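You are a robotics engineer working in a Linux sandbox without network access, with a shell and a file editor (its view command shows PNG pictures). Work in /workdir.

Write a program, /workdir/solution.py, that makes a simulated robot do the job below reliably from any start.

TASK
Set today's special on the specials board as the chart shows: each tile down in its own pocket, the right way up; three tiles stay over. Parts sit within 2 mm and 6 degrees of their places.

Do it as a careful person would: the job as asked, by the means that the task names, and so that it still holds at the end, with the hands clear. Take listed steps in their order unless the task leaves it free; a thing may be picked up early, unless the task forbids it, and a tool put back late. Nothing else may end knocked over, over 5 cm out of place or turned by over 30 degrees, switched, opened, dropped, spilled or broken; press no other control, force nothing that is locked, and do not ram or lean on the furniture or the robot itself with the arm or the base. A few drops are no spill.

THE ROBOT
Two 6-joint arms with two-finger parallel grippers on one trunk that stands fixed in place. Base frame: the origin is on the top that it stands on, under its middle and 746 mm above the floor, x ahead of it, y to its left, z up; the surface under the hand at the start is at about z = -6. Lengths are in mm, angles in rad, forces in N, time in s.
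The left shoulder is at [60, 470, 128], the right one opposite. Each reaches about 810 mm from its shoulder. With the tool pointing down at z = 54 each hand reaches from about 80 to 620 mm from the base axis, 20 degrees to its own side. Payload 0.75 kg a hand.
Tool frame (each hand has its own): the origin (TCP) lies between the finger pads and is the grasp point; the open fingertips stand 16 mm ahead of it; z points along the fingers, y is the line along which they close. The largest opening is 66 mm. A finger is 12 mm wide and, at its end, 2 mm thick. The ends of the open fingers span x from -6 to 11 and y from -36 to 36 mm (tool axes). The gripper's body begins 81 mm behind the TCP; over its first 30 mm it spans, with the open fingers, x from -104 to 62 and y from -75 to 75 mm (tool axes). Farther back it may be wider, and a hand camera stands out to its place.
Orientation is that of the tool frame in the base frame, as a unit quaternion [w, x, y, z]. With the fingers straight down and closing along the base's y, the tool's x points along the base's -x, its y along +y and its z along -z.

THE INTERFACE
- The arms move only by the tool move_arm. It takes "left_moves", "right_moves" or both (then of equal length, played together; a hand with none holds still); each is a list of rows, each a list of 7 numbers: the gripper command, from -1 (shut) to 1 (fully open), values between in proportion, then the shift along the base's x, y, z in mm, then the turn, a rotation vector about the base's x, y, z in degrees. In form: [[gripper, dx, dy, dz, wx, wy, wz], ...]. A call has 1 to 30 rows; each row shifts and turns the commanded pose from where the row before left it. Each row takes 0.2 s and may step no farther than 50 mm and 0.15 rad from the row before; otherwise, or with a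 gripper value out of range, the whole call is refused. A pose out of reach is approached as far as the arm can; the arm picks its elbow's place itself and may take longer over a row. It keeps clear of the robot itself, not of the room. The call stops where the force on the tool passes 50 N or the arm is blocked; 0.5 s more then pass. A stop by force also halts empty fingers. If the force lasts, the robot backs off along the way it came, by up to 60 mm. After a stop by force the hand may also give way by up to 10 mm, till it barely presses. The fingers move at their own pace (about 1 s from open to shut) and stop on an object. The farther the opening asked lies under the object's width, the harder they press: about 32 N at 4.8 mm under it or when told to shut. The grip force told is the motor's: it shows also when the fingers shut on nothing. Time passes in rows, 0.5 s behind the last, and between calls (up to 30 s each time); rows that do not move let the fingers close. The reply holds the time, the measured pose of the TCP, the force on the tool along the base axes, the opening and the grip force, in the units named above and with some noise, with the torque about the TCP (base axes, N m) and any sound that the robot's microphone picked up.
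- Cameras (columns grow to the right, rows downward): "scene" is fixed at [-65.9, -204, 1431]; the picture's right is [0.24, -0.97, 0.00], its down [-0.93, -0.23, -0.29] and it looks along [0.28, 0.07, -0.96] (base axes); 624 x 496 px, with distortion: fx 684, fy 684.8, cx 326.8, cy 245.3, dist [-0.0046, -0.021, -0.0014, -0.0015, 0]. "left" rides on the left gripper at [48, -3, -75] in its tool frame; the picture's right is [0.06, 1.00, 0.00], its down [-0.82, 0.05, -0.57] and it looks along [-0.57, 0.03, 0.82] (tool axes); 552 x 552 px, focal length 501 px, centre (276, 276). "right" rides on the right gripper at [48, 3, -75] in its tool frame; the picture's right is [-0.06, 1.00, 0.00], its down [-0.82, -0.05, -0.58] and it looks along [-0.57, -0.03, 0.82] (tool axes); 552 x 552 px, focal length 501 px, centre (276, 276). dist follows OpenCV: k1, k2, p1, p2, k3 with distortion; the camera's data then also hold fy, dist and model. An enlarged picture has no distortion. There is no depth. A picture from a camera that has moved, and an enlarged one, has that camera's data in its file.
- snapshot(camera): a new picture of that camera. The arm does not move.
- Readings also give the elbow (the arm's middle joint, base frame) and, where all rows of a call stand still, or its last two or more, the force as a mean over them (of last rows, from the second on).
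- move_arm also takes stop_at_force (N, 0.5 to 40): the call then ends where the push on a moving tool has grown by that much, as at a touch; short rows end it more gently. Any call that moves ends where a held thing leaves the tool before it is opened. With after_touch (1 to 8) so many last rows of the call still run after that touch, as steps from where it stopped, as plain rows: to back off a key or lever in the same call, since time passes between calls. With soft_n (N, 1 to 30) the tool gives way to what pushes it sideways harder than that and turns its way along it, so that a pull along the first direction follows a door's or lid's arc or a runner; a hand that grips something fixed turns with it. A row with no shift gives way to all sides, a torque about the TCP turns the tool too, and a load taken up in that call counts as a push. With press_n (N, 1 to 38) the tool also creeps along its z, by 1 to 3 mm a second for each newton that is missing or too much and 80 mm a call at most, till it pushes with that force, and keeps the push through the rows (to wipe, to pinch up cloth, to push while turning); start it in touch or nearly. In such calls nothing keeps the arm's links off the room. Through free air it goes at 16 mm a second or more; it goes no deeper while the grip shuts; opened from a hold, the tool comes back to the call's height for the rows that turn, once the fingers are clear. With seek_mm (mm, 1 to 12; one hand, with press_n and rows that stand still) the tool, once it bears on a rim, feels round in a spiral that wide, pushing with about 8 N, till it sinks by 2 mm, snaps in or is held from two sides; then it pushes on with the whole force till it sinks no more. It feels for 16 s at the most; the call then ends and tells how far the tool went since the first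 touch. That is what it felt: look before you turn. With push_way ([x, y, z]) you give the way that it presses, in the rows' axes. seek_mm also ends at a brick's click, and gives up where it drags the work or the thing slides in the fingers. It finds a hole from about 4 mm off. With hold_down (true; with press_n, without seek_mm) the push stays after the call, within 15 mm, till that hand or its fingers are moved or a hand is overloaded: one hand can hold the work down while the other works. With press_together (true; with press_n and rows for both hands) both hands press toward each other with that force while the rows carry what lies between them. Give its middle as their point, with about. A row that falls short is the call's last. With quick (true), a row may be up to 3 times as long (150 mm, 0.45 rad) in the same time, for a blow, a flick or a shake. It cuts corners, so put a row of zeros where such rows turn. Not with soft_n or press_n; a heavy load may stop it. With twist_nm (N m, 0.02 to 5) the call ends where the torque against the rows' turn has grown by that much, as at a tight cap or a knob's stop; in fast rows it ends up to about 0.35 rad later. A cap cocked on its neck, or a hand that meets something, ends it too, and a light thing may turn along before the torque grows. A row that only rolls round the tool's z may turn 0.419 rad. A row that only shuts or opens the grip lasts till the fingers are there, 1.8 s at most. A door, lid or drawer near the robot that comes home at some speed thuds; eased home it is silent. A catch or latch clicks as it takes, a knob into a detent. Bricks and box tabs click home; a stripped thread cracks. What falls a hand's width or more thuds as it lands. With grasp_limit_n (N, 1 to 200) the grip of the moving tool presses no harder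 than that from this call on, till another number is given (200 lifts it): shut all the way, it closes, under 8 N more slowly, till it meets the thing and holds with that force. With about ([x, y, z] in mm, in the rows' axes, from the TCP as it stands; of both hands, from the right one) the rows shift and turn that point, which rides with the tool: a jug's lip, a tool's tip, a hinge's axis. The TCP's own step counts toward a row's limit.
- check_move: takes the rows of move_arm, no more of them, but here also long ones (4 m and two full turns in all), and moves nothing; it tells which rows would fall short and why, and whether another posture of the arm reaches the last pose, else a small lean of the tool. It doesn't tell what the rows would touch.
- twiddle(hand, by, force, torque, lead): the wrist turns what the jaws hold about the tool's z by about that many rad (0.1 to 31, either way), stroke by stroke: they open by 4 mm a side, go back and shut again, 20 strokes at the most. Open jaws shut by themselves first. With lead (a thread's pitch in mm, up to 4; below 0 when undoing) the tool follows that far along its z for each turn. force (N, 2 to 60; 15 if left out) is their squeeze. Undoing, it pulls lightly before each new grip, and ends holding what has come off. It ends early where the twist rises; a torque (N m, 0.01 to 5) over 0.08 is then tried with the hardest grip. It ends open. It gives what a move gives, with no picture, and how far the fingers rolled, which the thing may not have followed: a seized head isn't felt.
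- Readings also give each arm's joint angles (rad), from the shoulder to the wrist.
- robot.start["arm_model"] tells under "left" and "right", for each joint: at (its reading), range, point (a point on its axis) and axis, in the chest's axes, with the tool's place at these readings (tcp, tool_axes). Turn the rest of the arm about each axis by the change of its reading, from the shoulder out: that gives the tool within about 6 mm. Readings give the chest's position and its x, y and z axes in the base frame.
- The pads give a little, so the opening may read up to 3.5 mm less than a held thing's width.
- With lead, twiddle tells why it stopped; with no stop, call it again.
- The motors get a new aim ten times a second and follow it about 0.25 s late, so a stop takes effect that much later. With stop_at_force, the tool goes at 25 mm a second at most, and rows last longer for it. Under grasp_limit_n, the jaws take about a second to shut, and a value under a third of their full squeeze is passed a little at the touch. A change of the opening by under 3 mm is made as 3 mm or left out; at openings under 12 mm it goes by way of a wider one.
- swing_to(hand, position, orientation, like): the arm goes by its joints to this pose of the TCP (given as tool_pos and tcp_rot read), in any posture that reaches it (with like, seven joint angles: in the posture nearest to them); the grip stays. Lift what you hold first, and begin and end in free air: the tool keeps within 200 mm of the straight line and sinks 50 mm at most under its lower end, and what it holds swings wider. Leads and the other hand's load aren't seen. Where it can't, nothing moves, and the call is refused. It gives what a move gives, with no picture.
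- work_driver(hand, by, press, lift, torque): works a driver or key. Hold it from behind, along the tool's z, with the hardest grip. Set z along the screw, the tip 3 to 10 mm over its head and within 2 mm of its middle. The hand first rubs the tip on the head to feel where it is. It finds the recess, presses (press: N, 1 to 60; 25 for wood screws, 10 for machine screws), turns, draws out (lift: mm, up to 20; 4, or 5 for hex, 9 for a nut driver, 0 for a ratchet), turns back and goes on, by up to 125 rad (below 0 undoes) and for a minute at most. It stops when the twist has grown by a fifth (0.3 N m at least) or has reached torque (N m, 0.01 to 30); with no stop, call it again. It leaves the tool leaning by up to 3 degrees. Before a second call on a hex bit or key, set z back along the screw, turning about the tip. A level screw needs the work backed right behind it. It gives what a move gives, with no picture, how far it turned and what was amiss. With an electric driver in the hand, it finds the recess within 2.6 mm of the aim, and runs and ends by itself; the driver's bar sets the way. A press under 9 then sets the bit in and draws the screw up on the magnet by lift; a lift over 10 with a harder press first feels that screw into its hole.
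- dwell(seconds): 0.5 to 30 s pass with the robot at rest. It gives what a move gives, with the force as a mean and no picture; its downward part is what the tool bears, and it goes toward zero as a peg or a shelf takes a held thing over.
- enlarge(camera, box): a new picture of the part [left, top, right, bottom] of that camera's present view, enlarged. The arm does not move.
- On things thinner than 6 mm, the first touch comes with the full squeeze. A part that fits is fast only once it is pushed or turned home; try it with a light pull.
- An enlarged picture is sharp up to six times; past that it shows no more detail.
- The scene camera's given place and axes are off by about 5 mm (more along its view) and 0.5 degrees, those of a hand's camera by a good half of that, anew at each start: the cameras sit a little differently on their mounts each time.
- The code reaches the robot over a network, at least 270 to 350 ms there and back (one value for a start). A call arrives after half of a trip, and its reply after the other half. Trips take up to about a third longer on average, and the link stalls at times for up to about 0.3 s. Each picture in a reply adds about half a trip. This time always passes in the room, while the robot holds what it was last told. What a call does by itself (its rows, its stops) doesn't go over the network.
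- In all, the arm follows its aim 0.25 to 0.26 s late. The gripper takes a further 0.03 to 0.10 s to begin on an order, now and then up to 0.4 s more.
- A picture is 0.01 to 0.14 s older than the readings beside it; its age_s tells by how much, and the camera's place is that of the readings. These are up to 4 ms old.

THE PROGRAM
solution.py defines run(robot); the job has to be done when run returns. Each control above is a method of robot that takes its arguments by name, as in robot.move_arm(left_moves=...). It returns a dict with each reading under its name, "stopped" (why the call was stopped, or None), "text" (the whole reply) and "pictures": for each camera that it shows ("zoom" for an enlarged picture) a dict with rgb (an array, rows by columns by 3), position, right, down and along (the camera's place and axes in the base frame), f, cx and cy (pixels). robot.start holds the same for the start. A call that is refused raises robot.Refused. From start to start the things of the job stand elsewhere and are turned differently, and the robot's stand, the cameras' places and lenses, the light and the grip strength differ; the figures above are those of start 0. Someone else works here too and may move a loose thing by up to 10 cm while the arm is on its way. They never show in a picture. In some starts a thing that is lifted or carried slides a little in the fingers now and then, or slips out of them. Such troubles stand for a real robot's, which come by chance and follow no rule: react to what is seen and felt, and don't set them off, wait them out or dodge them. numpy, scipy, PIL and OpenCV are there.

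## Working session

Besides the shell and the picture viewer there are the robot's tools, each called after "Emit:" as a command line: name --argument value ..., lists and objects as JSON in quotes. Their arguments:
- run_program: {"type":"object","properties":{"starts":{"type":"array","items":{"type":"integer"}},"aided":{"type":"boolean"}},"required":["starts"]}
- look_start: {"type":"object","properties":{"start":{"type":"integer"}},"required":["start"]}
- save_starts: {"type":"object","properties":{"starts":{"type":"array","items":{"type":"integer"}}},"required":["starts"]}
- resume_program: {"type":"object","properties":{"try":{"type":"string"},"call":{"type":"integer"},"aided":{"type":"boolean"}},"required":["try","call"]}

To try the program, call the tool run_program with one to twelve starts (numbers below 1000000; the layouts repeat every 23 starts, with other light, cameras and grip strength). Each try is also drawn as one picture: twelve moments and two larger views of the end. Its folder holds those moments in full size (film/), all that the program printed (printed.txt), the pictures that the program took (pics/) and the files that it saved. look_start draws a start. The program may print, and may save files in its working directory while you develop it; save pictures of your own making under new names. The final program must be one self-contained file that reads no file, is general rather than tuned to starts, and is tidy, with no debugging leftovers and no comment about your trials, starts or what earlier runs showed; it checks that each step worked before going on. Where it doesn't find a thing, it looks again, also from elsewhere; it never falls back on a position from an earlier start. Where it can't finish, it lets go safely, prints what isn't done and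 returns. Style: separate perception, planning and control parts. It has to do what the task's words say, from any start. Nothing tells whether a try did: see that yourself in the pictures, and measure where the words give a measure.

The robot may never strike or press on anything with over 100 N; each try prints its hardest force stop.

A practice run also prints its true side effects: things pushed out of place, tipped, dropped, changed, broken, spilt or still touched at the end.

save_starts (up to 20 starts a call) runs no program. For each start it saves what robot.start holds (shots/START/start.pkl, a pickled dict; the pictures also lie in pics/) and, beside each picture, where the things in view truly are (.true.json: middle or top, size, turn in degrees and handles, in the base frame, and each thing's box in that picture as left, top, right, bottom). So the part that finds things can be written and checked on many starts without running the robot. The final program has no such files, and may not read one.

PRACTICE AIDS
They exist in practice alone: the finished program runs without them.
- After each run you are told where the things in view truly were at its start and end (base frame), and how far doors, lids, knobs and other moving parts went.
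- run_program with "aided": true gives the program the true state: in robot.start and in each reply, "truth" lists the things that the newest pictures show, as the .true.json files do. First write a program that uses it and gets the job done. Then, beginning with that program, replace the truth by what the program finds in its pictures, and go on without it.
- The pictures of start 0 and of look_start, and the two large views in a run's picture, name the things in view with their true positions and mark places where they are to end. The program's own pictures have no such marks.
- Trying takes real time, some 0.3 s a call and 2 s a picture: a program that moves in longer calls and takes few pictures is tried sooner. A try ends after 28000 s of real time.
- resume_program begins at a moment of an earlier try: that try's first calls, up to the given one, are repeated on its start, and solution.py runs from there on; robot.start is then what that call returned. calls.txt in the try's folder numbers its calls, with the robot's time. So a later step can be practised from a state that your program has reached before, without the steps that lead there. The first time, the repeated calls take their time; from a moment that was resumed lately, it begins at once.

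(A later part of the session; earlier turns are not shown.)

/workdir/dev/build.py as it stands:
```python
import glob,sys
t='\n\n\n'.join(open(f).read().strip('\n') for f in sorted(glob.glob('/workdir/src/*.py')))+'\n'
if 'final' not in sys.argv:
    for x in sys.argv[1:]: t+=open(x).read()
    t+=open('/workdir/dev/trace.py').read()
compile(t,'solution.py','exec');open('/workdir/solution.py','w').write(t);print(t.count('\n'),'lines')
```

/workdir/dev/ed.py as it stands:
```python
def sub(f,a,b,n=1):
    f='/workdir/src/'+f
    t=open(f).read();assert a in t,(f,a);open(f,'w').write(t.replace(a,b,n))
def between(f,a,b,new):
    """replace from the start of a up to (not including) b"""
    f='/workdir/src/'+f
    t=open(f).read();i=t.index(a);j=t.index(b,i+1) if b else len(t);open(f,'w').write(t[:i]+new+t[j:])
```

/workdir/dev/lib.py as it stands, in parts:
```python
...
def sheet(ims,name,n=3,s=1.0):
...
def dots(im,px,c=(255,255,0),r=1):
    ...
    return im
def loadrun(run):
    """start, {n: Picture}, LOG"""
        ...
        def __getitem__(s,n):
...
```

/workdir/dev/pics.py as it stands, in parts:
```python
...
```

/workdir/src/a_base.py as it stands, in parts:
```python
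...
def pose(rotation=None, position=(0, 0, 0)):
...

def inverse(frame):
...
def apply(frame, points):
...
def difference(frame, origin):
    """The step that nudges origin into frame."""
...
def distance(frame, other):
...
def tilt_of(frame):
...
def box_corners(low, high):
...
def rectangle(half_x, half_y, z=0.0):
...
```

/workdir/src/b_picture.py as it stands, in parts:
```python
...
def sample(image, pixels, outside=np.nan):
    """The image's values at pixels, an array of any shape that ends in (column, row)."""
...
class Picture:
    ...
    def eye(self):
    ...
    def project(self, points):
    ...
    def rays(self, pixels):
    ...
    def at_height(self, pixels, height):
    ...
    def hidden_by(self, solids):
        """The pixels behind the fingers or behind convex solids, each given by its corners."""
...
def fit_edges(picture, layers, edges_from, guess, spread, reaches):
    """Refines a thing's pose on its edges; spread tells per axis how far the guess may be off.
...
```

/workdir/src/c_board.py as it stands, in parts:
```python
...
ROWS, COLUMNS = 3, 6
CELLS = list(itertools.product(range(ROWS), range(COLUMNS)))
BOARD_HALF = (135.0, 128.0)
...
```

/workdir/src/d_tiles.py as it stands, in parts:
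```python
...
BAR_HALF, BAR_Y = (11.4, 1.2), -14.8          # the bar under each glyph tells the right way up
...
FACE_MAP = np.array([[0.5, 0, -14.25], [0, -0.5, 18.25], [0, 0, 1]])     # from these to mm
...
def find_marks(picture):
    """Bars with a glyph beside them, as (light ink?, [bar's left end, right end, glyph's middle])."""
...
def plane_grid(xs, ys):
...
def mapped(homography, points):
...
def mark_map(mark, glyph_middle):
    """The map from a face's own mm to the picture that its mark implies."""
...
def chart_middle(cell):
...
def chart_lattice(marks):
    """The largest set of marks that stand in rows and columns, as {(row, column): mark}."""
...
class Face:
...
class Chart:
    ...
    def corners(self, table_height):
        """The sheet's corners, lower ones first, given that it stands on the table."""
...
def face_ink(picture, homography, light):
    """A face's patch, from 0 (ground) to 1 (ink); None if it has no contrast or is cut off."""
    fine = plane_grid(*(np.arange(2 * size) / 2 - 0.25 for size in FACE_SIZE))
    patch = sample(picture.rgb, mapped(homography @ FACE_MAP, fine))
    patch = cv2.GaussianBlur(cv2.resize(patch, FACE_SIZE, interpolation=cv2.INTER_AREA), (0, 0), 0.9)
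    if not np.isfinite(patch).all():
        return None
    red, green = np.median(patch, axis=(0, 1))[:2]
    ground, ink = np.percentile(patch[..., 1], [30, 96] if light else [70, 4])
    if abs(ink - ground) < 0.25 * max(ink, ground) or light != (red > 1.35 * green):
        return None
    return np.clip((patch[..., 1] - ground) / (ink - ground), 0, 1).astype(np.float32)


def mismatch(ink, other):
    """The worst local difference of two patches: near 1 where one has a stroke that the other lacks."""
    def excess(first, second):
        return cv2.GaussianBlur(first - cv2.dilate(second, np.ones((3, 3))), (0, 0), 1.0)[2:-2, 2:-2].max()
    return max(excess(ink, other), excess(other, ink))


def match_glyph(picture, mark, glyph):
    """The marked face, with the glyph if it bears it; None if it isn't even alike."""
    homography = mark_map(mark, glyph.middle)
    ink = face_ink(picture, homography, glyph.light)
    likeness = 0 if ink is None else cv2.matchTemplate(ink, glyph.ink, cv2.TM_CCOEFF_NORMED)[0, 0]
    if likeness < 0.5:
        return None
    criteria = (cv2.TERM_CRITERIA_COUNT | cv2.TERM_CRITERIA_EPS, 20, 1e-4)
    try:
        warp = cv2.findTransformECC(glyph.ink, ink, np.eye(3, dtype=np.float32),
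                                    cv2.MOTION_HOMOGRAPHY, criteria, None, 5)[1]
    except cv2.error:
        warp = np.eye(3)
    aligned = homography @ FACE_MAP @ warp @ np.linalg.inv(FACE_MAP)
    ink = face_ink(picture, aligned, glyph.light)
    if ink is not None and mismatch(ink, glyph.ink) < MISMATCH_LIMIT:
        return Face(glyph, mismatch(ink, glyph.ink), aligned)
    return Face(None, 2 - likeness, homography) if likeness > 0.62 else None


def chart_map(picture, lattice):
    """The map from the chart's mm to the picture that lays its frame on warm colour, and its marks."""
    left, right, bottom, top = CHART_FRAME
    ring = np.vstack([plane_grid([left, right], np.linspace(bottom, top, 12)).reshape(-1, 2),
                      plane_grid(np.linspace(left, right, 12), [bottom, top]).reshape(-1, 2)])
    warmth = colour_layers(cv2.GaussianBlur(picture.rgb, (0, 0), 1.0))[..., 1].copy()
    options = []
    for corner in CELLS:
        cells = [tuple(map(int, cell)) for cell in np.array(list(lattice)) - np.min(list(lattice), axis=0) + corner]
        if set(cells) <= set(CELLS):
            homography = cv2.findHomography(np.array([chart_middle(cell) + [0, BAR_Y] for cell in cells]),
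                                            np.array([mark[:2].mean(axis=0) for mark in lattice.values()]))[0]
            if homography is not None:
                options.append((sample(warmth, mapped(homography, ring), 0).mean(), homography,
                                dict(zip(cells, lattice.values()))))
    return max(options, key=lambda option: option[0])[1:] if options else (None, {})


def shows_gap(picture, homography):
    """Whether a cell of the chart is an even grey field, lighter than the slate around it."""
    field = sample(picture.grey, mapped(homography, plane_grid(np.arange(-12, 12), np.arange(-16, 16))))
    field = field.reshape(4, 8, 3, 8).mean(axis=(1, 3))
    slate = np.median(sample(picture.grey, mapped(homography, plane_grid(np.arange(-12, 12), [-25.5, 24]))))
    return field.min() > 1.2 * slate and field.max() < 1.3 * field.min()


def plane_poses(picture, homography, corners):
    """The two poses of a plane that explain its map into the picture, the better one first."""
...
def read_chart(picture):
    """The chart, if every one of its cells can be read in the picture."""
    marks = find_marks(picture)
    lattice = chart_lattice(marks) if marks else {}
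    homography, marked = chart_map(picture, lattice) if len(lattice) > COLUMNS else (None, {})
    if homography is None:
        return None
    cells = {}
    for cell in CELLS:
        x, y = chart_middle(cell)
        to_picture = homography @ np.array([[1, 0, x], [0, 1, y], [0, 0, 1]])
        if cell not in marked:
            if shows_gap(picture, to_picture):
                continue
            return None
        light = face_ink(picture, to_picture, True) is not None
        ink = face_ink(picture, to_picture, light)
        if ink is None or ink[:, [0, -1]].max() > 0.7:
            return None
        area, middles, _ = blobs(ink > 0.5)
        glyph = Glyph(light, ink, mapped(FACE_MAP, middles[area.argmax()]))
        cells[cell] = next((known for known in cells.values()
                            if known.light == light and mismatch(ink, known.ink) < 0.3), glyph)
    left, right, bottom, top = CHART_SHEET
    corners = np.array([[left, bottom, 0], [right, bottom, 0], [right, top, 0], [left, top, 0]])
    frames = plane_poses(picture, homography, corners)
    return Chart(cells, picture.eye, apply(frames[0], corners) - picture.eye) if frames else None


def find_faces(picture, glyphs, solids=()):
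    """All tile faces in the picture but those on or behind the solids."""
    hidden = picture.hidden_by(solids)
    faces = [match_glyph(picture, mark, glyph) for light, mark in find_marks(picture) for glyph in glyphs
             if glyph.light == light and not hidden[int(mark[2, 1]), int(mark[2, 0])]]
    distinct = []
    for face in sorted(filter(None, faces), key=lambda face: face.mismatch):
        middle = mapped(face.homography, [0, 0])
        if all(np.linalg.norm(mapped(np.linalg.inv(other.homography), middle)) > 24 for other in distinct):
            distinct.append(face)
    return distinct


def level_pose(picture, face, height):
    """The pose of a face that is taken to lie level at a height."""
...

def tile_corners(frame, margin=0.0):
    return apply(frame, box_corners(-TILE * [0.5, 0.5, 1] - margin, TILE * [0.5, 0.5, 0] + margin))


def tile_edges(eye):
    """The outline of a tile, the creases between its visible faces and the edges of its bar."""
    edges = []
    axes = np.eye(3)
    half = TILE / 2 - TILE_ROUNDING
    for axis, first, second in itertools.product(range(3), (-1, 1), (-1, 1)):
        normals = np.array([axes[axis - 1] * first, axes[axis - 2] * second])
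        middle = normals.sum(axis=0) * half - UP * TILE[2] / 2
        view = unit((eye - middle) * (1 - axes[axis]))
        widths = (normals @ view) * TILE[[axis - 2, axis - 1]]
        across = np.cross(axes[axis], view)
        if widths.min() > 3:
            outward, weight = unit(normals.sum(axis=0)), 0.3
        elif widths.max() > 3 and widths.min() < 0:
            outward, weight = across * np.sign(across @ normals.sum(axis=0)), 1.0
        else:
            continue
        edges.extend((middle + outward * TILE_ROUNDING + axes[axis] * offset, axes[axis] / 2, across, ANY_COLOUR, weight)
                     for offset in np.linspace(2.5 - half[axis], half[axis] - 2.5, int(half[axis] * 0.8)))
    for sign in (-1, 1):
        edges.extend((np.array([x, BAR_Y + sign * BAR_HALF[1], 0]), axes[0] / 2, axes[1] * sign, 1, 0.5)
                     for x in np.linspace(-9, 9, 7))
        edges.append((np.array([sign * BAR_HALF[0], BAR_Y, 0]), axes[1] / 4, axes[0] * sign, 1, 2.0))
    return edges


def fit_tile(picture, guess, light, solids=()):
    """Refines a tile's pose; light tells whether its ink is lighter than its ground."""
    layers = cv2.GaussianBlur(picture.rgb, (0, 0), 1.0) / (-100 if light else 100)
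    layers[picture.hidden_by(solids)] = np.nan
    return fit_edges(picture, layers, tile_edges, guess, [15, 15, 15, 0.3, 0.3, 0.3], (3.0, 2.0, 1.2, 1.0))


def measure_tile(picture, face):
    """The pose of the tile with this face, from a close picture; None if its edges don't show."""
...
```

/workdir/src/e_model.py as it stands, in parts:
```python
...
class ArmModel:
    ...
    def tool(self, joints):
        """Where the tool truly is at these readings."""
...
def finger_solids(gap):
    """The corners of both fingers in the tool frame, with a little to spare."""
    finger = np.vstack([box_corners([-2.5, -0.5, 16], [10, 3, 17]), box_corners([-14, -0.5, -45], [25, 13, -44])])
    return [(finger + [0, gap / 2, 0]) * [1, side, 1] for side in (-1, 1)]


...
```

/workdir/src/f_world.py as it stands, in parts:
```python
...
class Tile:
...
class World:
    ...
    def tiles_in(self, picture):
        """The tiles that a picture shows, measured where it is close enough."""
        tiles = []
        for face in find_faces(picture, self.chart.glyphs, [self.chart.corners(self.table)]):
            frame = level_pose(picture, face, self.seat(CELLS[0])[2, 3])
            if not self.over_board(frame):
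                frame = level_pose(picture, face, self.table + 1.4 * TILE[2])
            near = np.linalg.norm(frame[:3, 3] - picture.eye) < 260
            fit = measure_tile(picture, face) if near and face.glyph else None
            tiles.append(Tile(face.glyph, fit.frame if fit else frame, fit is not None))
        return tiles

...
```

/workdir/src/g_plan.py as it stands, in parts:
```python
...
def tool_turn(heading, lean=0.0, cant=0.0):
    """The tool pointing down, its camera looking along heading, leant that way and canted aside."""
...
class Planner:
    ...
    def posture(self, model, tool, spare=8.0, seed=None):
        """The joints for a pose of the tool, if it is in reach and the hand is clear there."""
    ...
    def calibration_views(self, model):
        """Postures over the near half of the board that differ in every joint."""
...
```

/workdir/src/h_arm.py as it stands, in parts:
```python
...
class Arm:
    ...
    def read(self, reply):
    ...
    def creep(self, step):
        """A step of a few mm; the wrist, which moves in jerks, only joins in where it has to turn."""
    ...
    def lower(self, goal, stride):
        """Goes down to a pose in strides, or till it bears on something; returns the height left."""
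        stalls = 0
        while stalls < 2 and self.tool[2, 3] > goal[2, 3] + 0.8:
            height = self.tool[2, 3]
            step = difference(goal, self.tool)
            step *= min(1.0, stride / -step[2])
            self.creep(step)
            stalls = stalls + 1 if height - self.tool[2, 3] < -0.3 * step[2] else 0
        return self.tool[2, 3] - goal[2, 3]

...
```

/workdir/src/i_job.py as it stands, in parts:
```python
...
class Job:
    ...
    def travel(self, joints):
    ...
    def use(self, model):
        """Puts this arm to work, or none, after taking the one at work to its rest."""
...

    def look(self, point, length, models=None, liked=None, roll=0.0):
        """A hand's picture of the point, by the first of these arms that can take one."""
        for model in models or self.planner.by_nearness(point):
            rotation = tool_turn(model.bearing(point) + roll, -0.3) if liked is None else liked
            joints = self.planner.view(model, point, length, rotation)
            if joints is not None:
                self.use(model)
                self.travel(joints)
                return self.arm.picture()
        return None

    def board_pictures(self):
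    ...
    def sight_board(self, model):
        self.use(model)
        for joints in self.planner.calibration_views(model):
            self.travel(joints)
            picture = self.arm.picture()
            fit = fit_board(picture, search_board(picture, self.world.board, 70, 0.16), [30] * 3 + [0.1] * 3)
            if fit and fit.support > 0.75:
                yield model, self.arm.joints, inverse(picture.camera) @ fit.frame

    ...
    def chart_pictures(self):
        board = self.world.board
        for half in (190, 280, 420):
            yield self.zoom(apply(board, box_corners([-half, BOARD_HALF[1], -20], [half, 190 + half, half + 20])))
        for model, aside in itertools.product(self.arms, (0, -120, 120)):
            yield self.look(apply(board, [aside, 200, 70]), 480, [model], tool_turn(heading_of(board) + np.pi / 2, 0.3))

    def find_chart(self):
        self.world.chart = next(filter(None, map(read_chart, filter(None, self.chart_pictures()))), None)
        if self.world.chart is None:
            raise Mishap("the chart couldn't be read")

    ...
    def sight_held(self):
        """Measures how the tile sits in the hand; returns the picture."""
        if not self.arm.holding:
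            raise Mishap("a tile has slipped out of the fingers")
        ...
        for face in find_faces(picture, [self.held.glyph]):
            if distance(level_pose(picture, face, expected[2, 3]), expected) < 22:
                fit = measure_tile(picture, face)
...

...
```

```bash
cd /workdir && python - <<'EOF'
exec(open('/workdir/dev/ed.py').read())
between('d_tiles.py','    options = []\n    for corner in CELLS','def shows_gap','''    corners = {(row - up, column - back) for row, column in lattice for up, back in CELLS}
    windows = [{(down, on): lattice[row + down, column + on] for down, on in CELLS
                if (row + down, column + on) in lattice} for row, column in corners]
    options = []
    for window in windows:
        if len(window) == max(map(len, windows)) > COLUMNS:
            own = np.array([chart_middle(cell) + [0, BAR_Y] for cell in window])
            seen = np.array([mark[:2].mean(axis=0) for mark in window.values()])
            homography = cv2.findHomography(own, seen, cv2.RANSAC, 3.0)[0]
            if homography is not None:
                options.append((sample(warmth, mapped(homography, ring), 0).mean(), homography, window))
    return max(options, key=lambda option: option[0])[1:] if options else (None, {})


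''')
between('d_tiles.py','    lattice = chart_lattice(marks) if marks','        light = face_ink(picture, to_picture, True)','''    homography, marked = chart_map(picture, chart_lattice(marks)) if marks else (None, {})
    if homography is None:
        return None
    hidden = picture.hidden_by([]).astype(np.float32)
    cells = {}
    for cell in CELLS:
        x, y = chart_middle(cell)
        to_picture = homography @ np.array([[1, 0, x], [0, 1, y], [0, 0, 1]])
        if sample(hidden, mapped(to_picture, plane_grid(range(-15, 16, 3), range(-18, 19, 3))), 1).any():
            return None
        if shows_gap(picture, to_picture):
            continue
        if cell not in marked:
            return None
''')
between('i_job.py','        for model, aside in itertools.product(self.arms, (0, -120','    def find_chart','''        for model, aside in itertools.product(self.arms, (40, 140, 240)):
            position = apply(board, [-aside * model.outward, -180, 245])
            toward = apply(board, [0, 2 * BOARD_HALF[1], 0]) - position
            joints = self.planner.posture(model, pose(tool_turn(np.arctan2(toward[1], toward[0]), 0.3), position))
            if joints is not None:
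                yield self.look_from(model, joints)

''')
sub('i_job.py','''                self.use(model)
                self.travel(joints)
                return self.arm.picture()
        return None
''','''                return self.look_from(model, joints)
        return None
''')
sub('i_job.py','''    def look(self''','''    def look_from(self, model, joints):
        self.use(model)
        self.travel(joints)
        return self.arm.picture()

    def look(self''')
sub('i_job.py','''        self.use(model)
        for joints in self.planner.calibration_views(model):
            self.travel(joints)
            picture = self.arm.picture()
''','''        for joints in self.planner.calibration_views(model):
            picture = self.look_from(model, joints)
''')
EOF
cat > dev/t1.py <<'EOF'
exec(open('/workdir/dev/lib.py').read())
st,P,LOG=loadrun('009_start0')
for n in P:
    if n>38:
        c=read_chart(P[n]);print(n,c and (len(c.cells),len(c.glyphs),c.corners(-5).round().ravel()))
EOF
python dev/t1.py; python dev/build.py
```

```text
39 (15, 11, array([ 551.,  188.,   -9.,  576., -236.,   -1.,  737., -221.,  245.,  712.,  202.,  236.]))
40 (15, 11, array([ 552.,  188.,  -11.,  575., -236.,    1.,  736., -221.,  246.,  713.,  203.,  234.]))
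41 (15, 12, array([ 550.,  187.,   -8.,  577., -238.,   -2.,  742., -224.,  242.,  715.,  200.,  236.]))
43 None
45 None
48 None
50 None
1591 lines
```

Emit:
run_program --starts '[0]' --aided true

```text
start 0: the program crashed; ended at 117 s after 60 calls; force stops 0; side effects: sb tile1 is still touched; picture: runs/010_start0/film.png
truly, at the start (base frame, mm): specials board middle [370.0, -24.0, 4.0], turned -88.0 degrees; letter tile middle [258.0, 358.0, 12.0], turned 150.0 degrees; letter tile middle [449.0, 289.0, 12.0], turned -94.0 degrees; letter tile middle [294.0, -235.0, 12.0], turned -6.0 degrees; letter tile middle [531.0, -346.0, 12.0], turned -26.0 degrees; letter tile middle [322.0, 178.0, 12.0], turned -128.0 degrees; letter tile middle [415.0, 201.0, 12.0], turned 35.0 degrees; letter tile middle [176.0, 251.0, 8.0], turned 30.0 degrees; letter tile middle [300.0, -329.0, 12.0], turned -98.0 degrees; letter tile middle [581.0, -435.0, 7.0], turned 57.0 degrees; letter tile middle [192.0, 144.0, 8.0], turned 66.0 degrees; letter tile middle [392.0, -313.0, 12.0], turned -89.0 degrees; price tile middle [312.0, -501.0, 2.0], turned 32.0 degrees; price tile middle [538.0, -267.0, 12.0], turned -29.0 degrees; price tile middle [454.0, 353.0, 12.0], turned -78.0 degrees; price tile middle [354.0, 297.0, 12.0], turned -172.0 degrees
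truly, at the end (base frame, mm): specials board middle [370.0, -24.0, 4.0], turned -88.0 degrees; letter tile middle [258.0, 358.0, 12.0], turned 150.0 degrees; letter tile middle [449.0, 289.0, 62.0], turned -95.0 degrees; letter tile middle [294.0, -235.0, 12.0], turned -6.0 degrees; letter tile middle [531.0, -346.0, 12.0], turned -26.0 degrees; letter tile middle [322.0, 178.0, 12.0], turned -128.0 degrees; letter tile middle [415.0, 201.0, 12.0], turned 35.0 degrees; letter tile middle [176.0, 251.0, 8.0], turned 30.0 degrees; letter tile middle [300.0, -329.0, 12.0], turned -98.0 degrees; letter tile middle [581.0, -435.0, 7.0], turned 57.0 degrees; letter tile middle [192.0, 144.0, 8.0], turned 66.0 degrees; letter tile middle [392.0, -313.0, 12.0], turned -89.0 degrees; price tile middle [312.0, -501.0, 2.0], turned 32.0 degrees; price tile middle [538.0, -267.0, 12.0], turned -29.0 degrees; price tile middle [454.0, 353.0, 12.0], turned -78.0 degrees; price tile middle [354.0, 297.0, 12.0], turned -172.0 degrees
Traceback (most recent call last):
  File "solution.py", line 1588, in run
    try: _run(_Robot(robot))
         ~~~~^^^^^^^^^^^^^^^
  File "solution.py", line 1507, in run
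    step()
    ~~~~^^
  File "solution.py", line 1484, in work
    self.move_tile(*move)
    ~~~~~~~~~~~~~~^^^^^^^
  File "solution.py", line 1545, in g
    try: r=f(*a,**k)
           ~^^^^^^^^
  File "solution.py", line 1435, in move_tile
    self.sight_held()
    ~~~~~~~~~~~~~~~^^
  File "solution.py", line 1545, in g
    try: r=f(*a,**k)
           ~^^^^^^^^
  File "solution.py", line 1349, in sight_held
    fit = measure_tile(picture, face)
  File "solution.py", line 630, in measure_tile
    fits = [fit_tile(picture, guess, face.glyph.light) for guess in guesses if tilt_of(guess) < 1.2]
                                     ^^^^^^^^^^^^^^^^
AttributeError: 'NoneType' object has no attribute 'light'
```

```bash
cd /workdir && cut -c1-300 runs/010_start0/trace.txt | tail -n +19 | head -42; wc -l src/*; python dev/pics.py 010_start0 40-70 -c 4 -s 0.7
```

```text
  38   89.2  find_chart
  39   89.2   read_chart [0] 15 11 [ 555.  203.   -9.  579. -222.   -0.  741. -208.  246.  717.  217.  237.]
  39   89.2  survey
  40   89.2   note -> (<0 [354.6 297.1  19. ] h-172.8 t0.0>,<5 [454.1 352.5  19. ] h-78.0 t0.0>,<E [449.3 288.   19. ] h-94.3 t0.0>,<E [321.5 178.7  19. ] h-128.2 t0.0>,<R [258.3 359.5  19. ] h149.7 t0.0>,<N [416.5 200.4  19. ] h34.2 t0.0>,<Y [189.4 140.4  19. ] h64.4 t0.0>,<O [173.8 250.4  19. ] h3
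  41   89.2   note -> (<0 [354.6 297.2  19. ] h-172.9 t0.0>,<E [321.5 178.8  19. ] h-128.3 t0.0>,<R [258.4 359.6  19. ] h149.7 t0.0>,<O [173.8 250.4  19. ] h31.8 t0.0>,<Y [189.4 140.4  19. ] h64.4 t0.0>,<N [416.5 200.5  19. ] h34.1 t0.0>,<? [356.4 379.6  19. ] h94.3 t0.0>)
  42   89.2   note -> (<E [ 390.  -314.7   19. ] h-88.6 t0.0>,<N [ 297.  -330.7   19. ] h-98.8 t0.0>,<U [ 292.9 -236.7   19. ] h-6.3 t0.0>)
  43   89.2   note -> (<$ [ 306.7 -501.7   19. ] h31.6 t0.0>,<N [ 297.  -330.7   19. ] h-98.8 t0.0>,<E [ 390.  -314.7   19. ] h-88.6 t0.0>,<U [ 292.9 -236.7   19. ] h-6.3 t0.0>,<? [ 394.4 -402.1   19. ] h86.5 t0.0>)
  44   89.2   note -> (<E [449.1 288.   19. ] h-94.3 t0.0>,<5 [453.9 352.5  19. ] h-77.7 t0.0>,<N [416.3 200.4  19. ] h34.2 t0.0>)
  45   89.2   note -> (<0 [354.5 297.1  19. ] h-172.7 t0.0>,<5 [454.  352.5  19. ] h-78.1 t0.0>,<E [449.2 288.   19. ] h-94.3 t0.0>,<N [416.4 200.4  19. ] h34.1 t0.0>)
  46   89.2   note -> (<8 [ 537.  -269.9   19. ] h-29.5 t0.0>,<E [ 389.9 -314.8   19. ] h-88.7 t0.0>,<B [ 530.5 -349.8   19. ] h-25.9 t0.0>)
  47   89.2   note -> (<8 [ 537.  -269.9   19. ] h-29.5 t0.0>,<R [ 580.2 -438.3   19. ] h57.4 t0.0>,<E [ 389.9 -314.7   19. ] h-88.6 t0.0>,<B [ 530.5 -349.7   19. ] h-26.0 t0.0>,<? [ 394.3 -402.1   19. ] h86.5 t0.0>)
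  47   89.2  move_tile <E [449.2 288.   19. ] h-94.3 t0.0> (0,4)
  47   89.2   take <E [449.2 288.   19. ] h-94.3 t0.0> (0,4)
  47   89.2    plan_grasp -> G(left [452.9 287.7  25.2] h-4.3 t0.0 w34.0)
  47   89.2    look [449.2  288.02  19.01] 170.0 (left) R
  49  103.6    look -> P
  49  103.6     note -> (<E! [447.9 286.4  23.6] h-94.6 t1.3>)
  49  103.6    sight_tile -> <E! [447.9 286.4  23.6] h-94.6 t1.3>
  49  103.6    plan_grasp -> G(left [451.5 286.2  29.8] h-4.6 t1.3 w34.0)
  52  107.8    settle [2] [ 0.9  0.6 -0.1 -0.2 -0.   0.2]
  53  107.8     note -> (<E! [447.8 286.9  23.7] h-94.5 t1.2>)
  53  107.8    sight_tile -> <E! [447.8 286.9  23.7] h-94.5 t1.2>
  54  109.6    settle [1] [-0.5 -0.7  0.8 -0.2 -0.1 -0.3]
  57  112.8    lower [3] [-1.1  0.  -2.1  0.   0.4  0.2]
  58  114.5    set_opening [1] 22.0 gap 32.8
  60  115.8  Traceback (most recent call last):
  File "solution.py", line 1588, in run
    try: _run(_Robot(robot))
         ~~~~^^^^^^^^^^^^^^^
  File "solution.py", line 1507, in run
    step()
    ~~~~^^
  File "solution.py", line 1484, in work
    self.move_tile(*move)
    ~~~~~~~~~~~~~~^^^^^^^
  File "solution.py", line 1545, in g
    try: r=f(*a,**k)
           ~^^^^^^^^
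  File "solution.py", line 1435, in move_tile
    self.sight_held()
    ~~~~~~~~~~~~~~~^^
  File "solution.py", line 1545, in g
   99 src/a_base.py
  138 src/b_picture.py
   99 src/c_board.py
  297 src/d_tiles.py
  121 src/e_model.py
   85 src/f_world.py
  189 src/g_plan.py
  117 src/h_arm.py
  370 src/i_job.py
 1515 total
```

View /workdir/view/a.png

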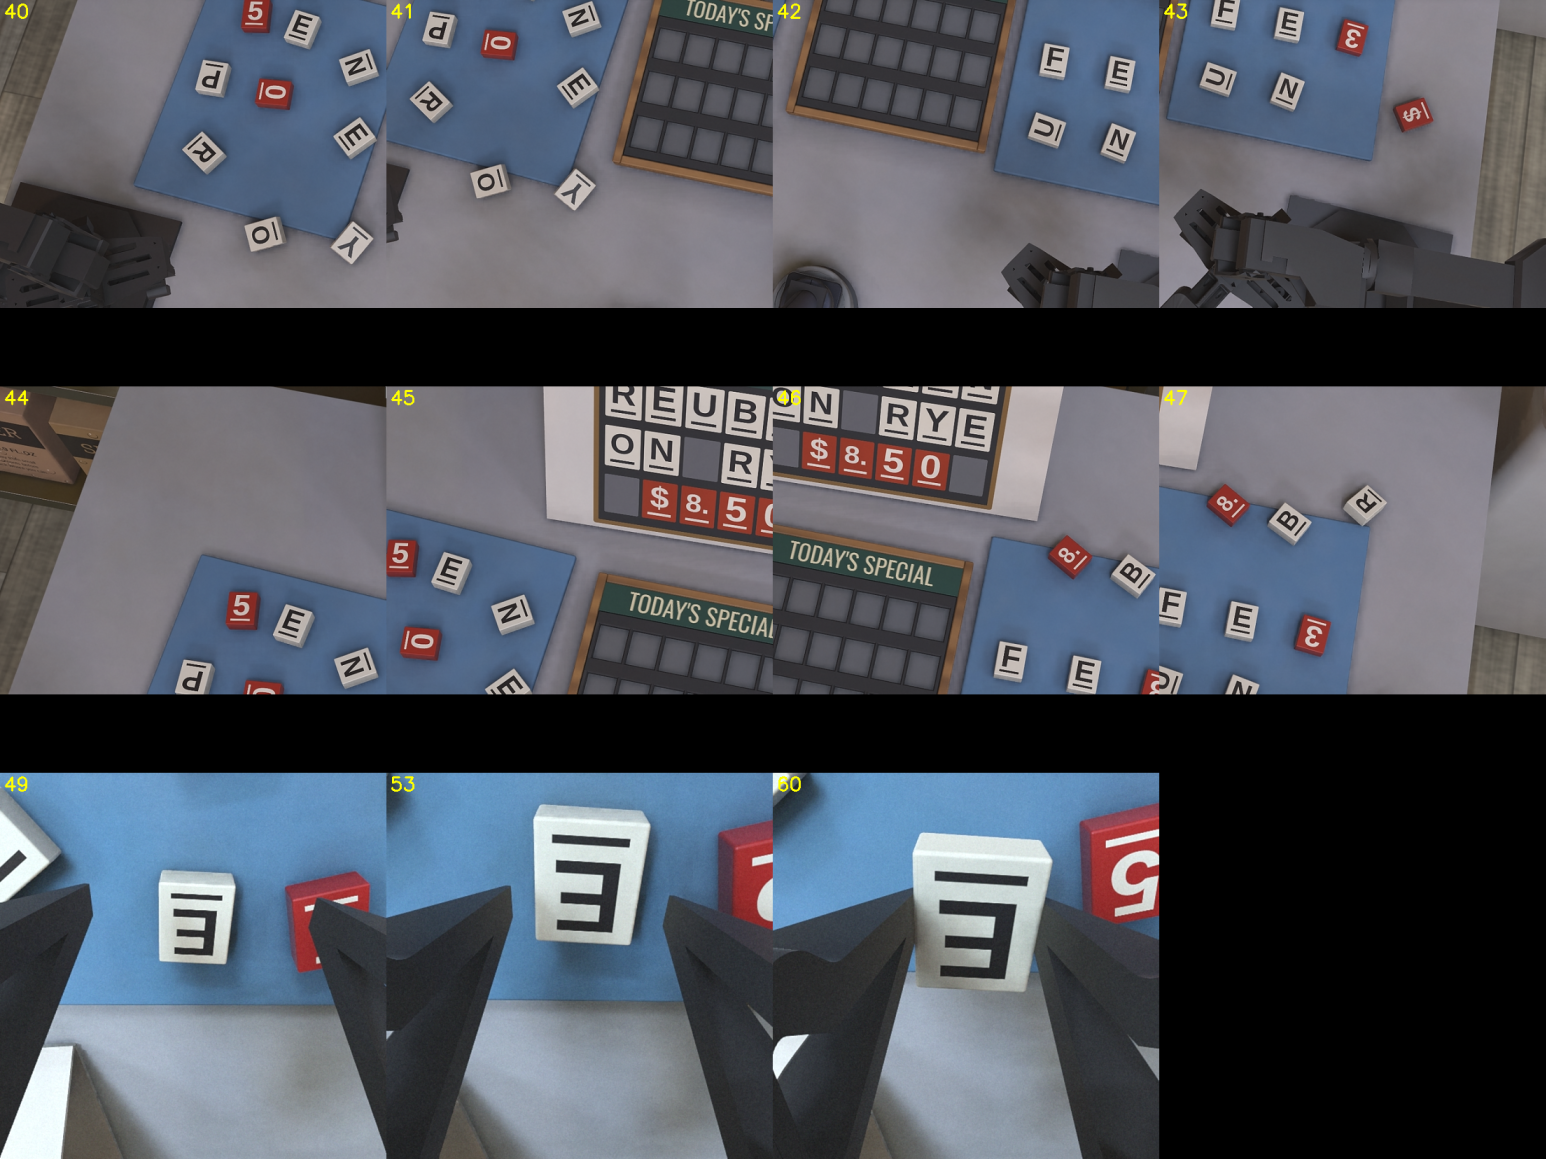

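```bash
cd /workdir && python - <<'EOF'
exec(open('/workdir/dev/ed.py').read())
between('d_tiles.py','def match_glyph','def chart_map','''def lying_map(picture, mark, glyph_middle):
    """The map that a mark implies, with the perspective of a face that lies about level."""
    level = picture.matrix @ picture.camera[:3, :3].T @ np.diag([1.0, 1.0, -1.0])
    flat = mapped(np.linalg.inv(level), mark)
    if glyph_middle is None:
        glyph_middle, flat[2] = (0, BAR_Y + 2 * BAR_HALF[0]), flat[:2].mean(axis=0) + (flat[1] - flat[0])[::-1] * [-1, 1]
    return level @ mark_map(flat, glyph_middle)


def match_glyph(picture, mark, glyph):
    """The marked face, if it bears this glyph."""
    homography = lying_map(picture, mark, glyph.middle)
    ink = face_ink(picture, homography, glyph.light)
    if ink is None or cv2.matchTemplate(ink, glyph.ink, cv2.TM_CCOEFF_NORMED)[0, 0] < 0.5:
        return None
    criteria = (cv2.TERM_CRITERIA_COUNT | cv2.TERM_CRITERIA_EPS, 20, 1e-4)
    try:
        warp = cv2.findTransformECC(glyph.ink, ink, np.eye(3, dtype=np.float32),
                                    cv2.MOTION_HOMOGRAPHY, criteria, None, 5)[1]
    except cv2.error:
        warp = np.eye(3)
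    aligned = homography @ FACE_MAP @ warp @ np.linalg.inv(FACE_MAP)
    ink = face_ink(picture, aligned, glyph.light)
    if ink is None or mismatch(ink, glyph.ink) > MISMATCH_LIMIT:
        return None
    return Face(glyph, mismatch(ink, glyph.ink), aligned)


def match_stranger(picture, mark, light):
    """The marked face, if it looks like that of any level tile: ink in the middle, none at the rim."""
    homography = lying_map(picture, mark, None)
    ink = face_ink(picture, homography, light)
    if ink is None or ink[8:58].mean() < 0.12:
        return None
    rim = np.r_[ink[:, [0, -1]].ravel(), ink[[0, -1]].ravel()].mean()
    return Face(None, 1 + rim, homography) if rim < 0.2 else None


''')
between('d_tiles.py','    faces = [match_glyph','    distinct = []','''    faces = []
    for light, mark in find_marks(picture):
        if not hidden[int(mark[2, 1]), int(mark[2, 0])] and picture.rays(mark)[:, 2].max() < -0.2:
            faces += [match_glyph(picture, mark, glyph) for glyph in glyphs if glyph.light == light]
            faces.append(match_stranger(picture, mark, light))
''')
sub('i_job.py','if distance(level_pose(picture, face, expected','if face.glyph and distance(level_pose(picture, face, expected')
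EOF
cat >> dev/lib.py <<'EOF'
TXT=['REUBEN','ON RYE',' $850 ']
def chart_of(P):
    for n in P:
        e=dict.__getitem__(P,n)[0]
        if n>25 and (c:=read_chart(P[n])):
            nm={g:TXT[k[0]][k[1]] for k,g in c.cells.items()};nm[None]='?';return c,nm
EOF
cat > dev/t1.py <<'EOF'
exec(open('/workdir/dev/lib.py').read())
st,P,LOG=loadrun('010_start0');ch,nm=chart_of(P)
MISMATCH_LIMIT=0.75
for n in P:
    if n>39:print(n,[f'{nm[f.glyph]}{f.mismatch:.2f}' for f in find_faces(P[n],ch.glyphs,[ch.corners(-5)])])
p=P[60];ims=[]
f=find_faces(p,ch.glyphs)[0];m=measure_tile(p,f);print(m and (inverse(p.tool)@m.frame,m.support,m.count))
for n in (49,53,60):
    p=P[n];im=p.rgb.copy();h=p.hidden_by([]).astype(np.uint8);cv2.drawContours(im,cv2.findContours(h,0,2)[0],-1,(255,255,0))
    m=measure_tile(p,find_faces(p,ch.glyphs)[0])
    if m:dots(im,p.project(apply(m.frame,[x[0] for x in tile_edges(apply(inverse(m.frame),p.eye))])),(255,0,255))
    ims.append(im)
sheet(ims,'a.png',3)
EOF
python dev/t1.py
```

```text
40 ['00.01', '50.02', 'E0.02', 'E0.02', 'R0.02', 'Y0.03', 'N0.04', 'O0.04', '?1.00', '?1.08']
41 ['00.01', 'E0.01', 'R0.02', 'O0.03', 'Y0.03', 'N0.03', '?1.00', '?1.07', '?1.08']
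42 ['E0.02', 'N0.02', 'U0.05', '?1.00']
43 ['$0.01', 'N0.02', 'E0.02', 'U0.06', '?1.00', '?1.19']
44 ['E0.02', '50.02', 'N0.04', '?1.09', '?1.15']
45 ['00.01', '50.01', 'E0.03', 'N0.04']
46 ['80.01', 'E0.01', 'B0.02', '?1.00', '?1.20']
47 ['80.01', 'R0.01', 'E0.02', 'B0.02', '?1.00']
49 ['E0.15']
53 ['E0.29']
60 ['E0.54']
(array([[ 0.01, -1.  ,  0.01,  1.62],
       [-1.  , -0.01,  0.01,  0.26],
       [-0.01, -0.01, -1.  ,  3.38],
       [ 0.  ,  0.  ,  0.  ,  1.  ]]), np.float64(1.0), 70)
```

View /workdir/view/a.png

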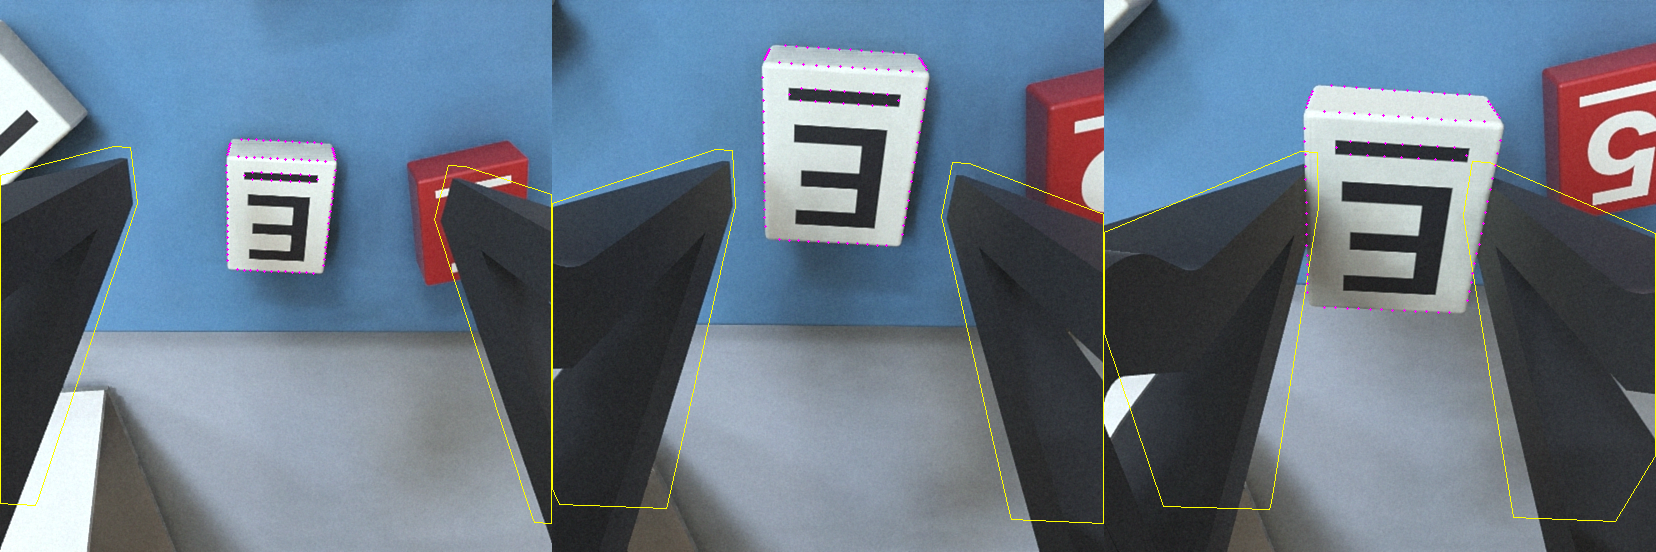

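```bash
cd /workdir && python - <<'EOF'
exec(open('/workdir/dev/ed.py').read())
between('d_tiles.py','    red, green = np.median(patch','def mismatch','''    red, green = np.median(patch, axis=(0, 1))[:2]
    if light != (red > 1.35 * green):
        return None
    shading = cv2.morphologyEx(patch[..., 0], cv2.MORPH_OPEN if light else cv2.MORPH_CLOSE, np.ones((19, 19)))
    even = patch[..., 1] / (cv2.GaussianBlur(shading, (0, 0), 2.0) + 1)
    ground, ink = np.percentile(even, [30, 96] if light else [70, 4])
    if abs(ink - ground) < 0.25 * max(ink, ground) or shading.min() < 0.3 * np.median(shading):
        return None
    return np.clip((even - ground) / (ink - ground), 0, 1).astype(np.float32)


''')
between('d_tiles.py','def fit_tile(',None,'''def measure_tile(picture, face, held=False):
    """The pose of the tile with this face, from a close picture; None if its edges don't show."""
    guesses = plane_poses(picture, face.homography, rectangle(11, 15))
    if not guesses:
        return None
    layers = cv2.GaussianBlur(picture.rgb, (0, 0), 1.0) / (-100 if face.glyph.light else 100)
    if not held:
        layers[picture.hidden_by([])] = np.nan
    fits = [fit_edges(picture, layers, tile_edges, guess, [15, 15, 15, 0.3, 0.3, 0.3], (3.0, 2.0, 1.2, 1.0))
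            for guess in (guesses[0], level_pose(picture, face, guesses[0][2, 3]), guesses[-1]) if tilt_of(guess) < 1.2]
    best = max(filter(None, fits), key=lambda fit: fit.support, default=None)
    return best if best and best.support > 0.6 and best.count > 35 else None
''')
sub('d_tiles.py','axes[1] * sign, 1, 0.5)','axes[1] * sign, 1, 0.1)')
sub('d_tiles.py','def tile_corners(','''def level_scale(picture, face, height):
    """How large the face is against a tile's, if it lies level at this height."""
    left, right = picture.at_height(mapped(face.homography, [[-10, 0], [10, 0]]), height)
    return np.linalg.norm(right - left) / 20


def tile_corners(''')
sub('f_world.py','''            tiles.append(Tile(face.glyph, fit''','''            if fit or abs(level_scale(picture, face, frame[2, 3]) - 1) < (0.3 if face.glyph else 0.15):
                tiles.append(Tile(face.glyph, fit''')
sub('i_job.py','fit = measure_tile(picture, face)','fit = measure_tile(picture, face, held=True)')
sub('e_model.py','box_corners([-14, -0.5, -45], [25, 13, -44])','box_corners([-16, -0.5, -61], [29, 16, -60])')
between('h_arm.py','        while stalls < 2','            self.creep(step)','''        while stalls < 2 and self.tool[2, 3] > goal[2, 3] + 1.0:
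            height = self.tool[2, 3]
            step = difference(goal, self.tool)
            step *= min(0.8, stride / -step[2])
''')
EOF
sed -i 's/m=measure_tile(p,f);print/m=measure_tile(p,f,True);print/' dev/t1.py; python dev/t1.py; python dev/build.py
```

```text
40 ['E0.01', 'R0.02', 'N0.02', '00.02', 'Y0.02', 'E0.02', 'O0.03', '50.04', '?1.02']
41 ['N0.02', 'E0.02', 'Y0.02', '00.02', 'O0.02', 'R0.02', '?1.01', '?1.18', '?1.19']
42 ['E0.02', 'U0.02', 'N0.03', '?1.01', '?1.17']
43 ['N0.02', '$0.02', 'E0.03', 'U0.03', '?1.01', '?1.17']
44 ['N0.02', 'E0.02', '50.04', '?1.08']
45 ['E0.02', 'N0.02', '00.03', '50.04', '?1.18']
46 ['80.01', 'B0.01', 'E0.02', '?1.01']
47 ['80.01', 'B0.01', 'E0.02', 'R0.02', '?1.00', '?1.17']
49 ['E0.06']
53 ['E0.09']
60 ['E0.28']
(array([[ 0.01, -1.  ,  0.01,  1.6 ],
       [-1.  , -0.01,  0.02,  0.29],
       [-0.02, -0.01, -1.  ,  3.46],
       [ 0.  ,  0.  ,  0.  ,  1.  ]]), np.float64(0.96875), 93)
1619 lines
```

Emit:
run_program --starts '[0,6]' --aided true

```text
start 0: the program ran to its end; ended at 926 s after 628 calls; force stops 0; side effects: none; picture: runs/011_start0/film.png
truly, at the start (base frame, mm): specials board middle [370.0, -24.0, 4.0], turned -88.0 degrees; letter tile middle [258.0, 358.0, 12.0], turned 150.0 degrees; letter tile middle [449.0, 289.0, 12.0], turned -94.0 degrees; letter tile middle [294.0, -235.0, 12.0], turned -6.0 degrees; letter tile middle [531.0, -346.0, 12.0], turned -26.0 degrees; letter tile middle [322.0, 178.0, 12.0], turned -128.0 degrees; letter tile middle [415.0, 201.0, 12.0], turned 35.0 degrees; letter tile middle [176.0, 251.0, 8.0], turned 30.0 degrees; letter tile middle [300.0, -329.0, 12.0], turned -98.0 degrees; letter tile middle [581.0, -435.0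, 7.0], turned 57.0 degrees; letter tile middle [192.0, 144.0, 8.0], turned 66.0 degrees; letter tile middle [392.0, -313.0, 12.0], turned -89.0 degrees; price tile middle [312.0, -501.0, 2.0], turned 32.0 degrees; price tile middle [538.0, -267.0, 12.0], turned -29.0 degrees; price tile middle [454.0, 353.0, 12.0], turned -78.0 degrees; price tile middle [354.0, 297.0, 12.0], turned -172.0 degrees
truly, at the end (base frame, mm): specials board middle [370.0, -24.0, 4.0], turned -88.0 degrees; letter tile middle [409.0, 78.0, 17.0], turned -88.0 degrees; letter tile middle [410.0, 38.0, 17.0], turned -88.0 degrees; letter tile middle [412.0, -2.0, 17.0], turned -88.0 degrees; letter tile middle [413.0, -42.0, 17.0], turned -88.0 degrees; letter tile middle [354.0, -125.0, 17.0], turned -88.0 degrees; letter tile middle [348.0, 35.0, 17.0], turned -88.0 degrees; letter tile middle [347.0, 76.0, 17.0], turned -88.0 degrees; letter tile middle [416.0, -122.0, 17.0], turned -88.0 degrees; letter tile middle [351.0, -44.0, 17.0], turned -88.0 degrees; letter tile middle [353.0, -84.0, 17.0], turned -88.0 degrees; letter tile middle [414.0, -82.0, 17.0], turned -88.0 degrees; price tile middle [285.0, 33.0, 17.0], turned -88.0 degrees; price tile middle [288.0, -7.0, 17.0], turned -88.0 degrees; price tile middle [289.0, -46.0, 17.0], turned -88.0 degrees; price tile middle [290.0, -87.0, 17.0], turned -88.0 degrees
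The board is set as the chart shows.

start 6: the program ran to its end; ended at 1752 s after 1313 calls; force stops 0; side effects: none; picture: runs/011_start6/film.png
truly, at the start (base frame, mm): specials board middle [360.0, 49.0, 7.0], turned -92.0 degrees; letter tile middle [355.0, 547.0, 11.0], turned -119.0 degrees; letter tile middle [567.0, 383.0, 12.0], turned 30.0 degrees; letter tile middle [275.0, -162.0, 15.0], turned -12.0 degrees; letter tile middle [417.0, -327.0, 15.0], turned 74.0 degrees; letter tile middle [390.0, 268.0, 15.0], turned 96.0 degrees; letter tile middle [483.0, 267.0, 15.0], turned 162.0 degrees; letter tile middle [297.0, 432.0, 15.0], turned 96.0 degrees; letter tile middle [267.0, -287.0, 15.0], turned 84.0 degrees; letter tile middle [406.0, -420.0, 5.0], turned -14.0 degrees; letter tile middle [293.0, 337.0, 15.0], turned -125.0 degrees; letter tile middle [363.0, -251.0, 15.0], turned -95.0 degrees; price tile middle [269.0, -425.0, 5.0], turned 11.0 degrees; price tile middle [506.0, -155.0, 15.0], turned 18.0 degrees; price tile middle [486.0, 488.0, 15.0], turned 66.0 degrees; price tile middle [398.0, 389.0, 15.0], turned 180.0 degrees
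truly, at the end (base frame, mm): specials board middle [360.0, 49.0, 7.0], turned -92.0 degrees; letter tile middle [406.0, 148.0, 20.0], turned -92.0 degrees; letter tile middle [404.0, 108.0, 20.0], turned -92.0 degrees; letter tile middle [403.0, 68.0, 20.0], turned -92.0 degrees; letter tile middle [402.0, 28.0, 20.0], turned -92.0 degrees; letter tile middle [401.0, -12.0, 20.0], turned -92.0 degrees; letter tile middle [343.0, 110.0, 20.0], turned -92.0 degrees; letter tile middle [344.0, 150.0, 20.0], turned -92.0 degrees; letter tile middle [400.0, -52.0, 20.0], turned -92.0 degrees; letter tile middle [340.0, 29.0, 20.0], turned -92.0 degrees; letter tile middle [176.0, 54.0, 5.0], turned -92.0 degrees; letter tile middle [337.0, -51.0, 20.0], turned -92.0 degrees; price tile middle [281.0, 112.0, 20.0], turned -92.0 degrees; price tile middle [279.0, 71.0, 20.0], turned -92.0 degrees; price tile middle [277.0, 31.0, 20.0], turned -92.0 degrees; price tile middle [276.0, -9.0, 20.0], turned -92.0 degrees
Stopped: a tile doesn't go into its pocket.
Not done: row 2 pocket 5
```

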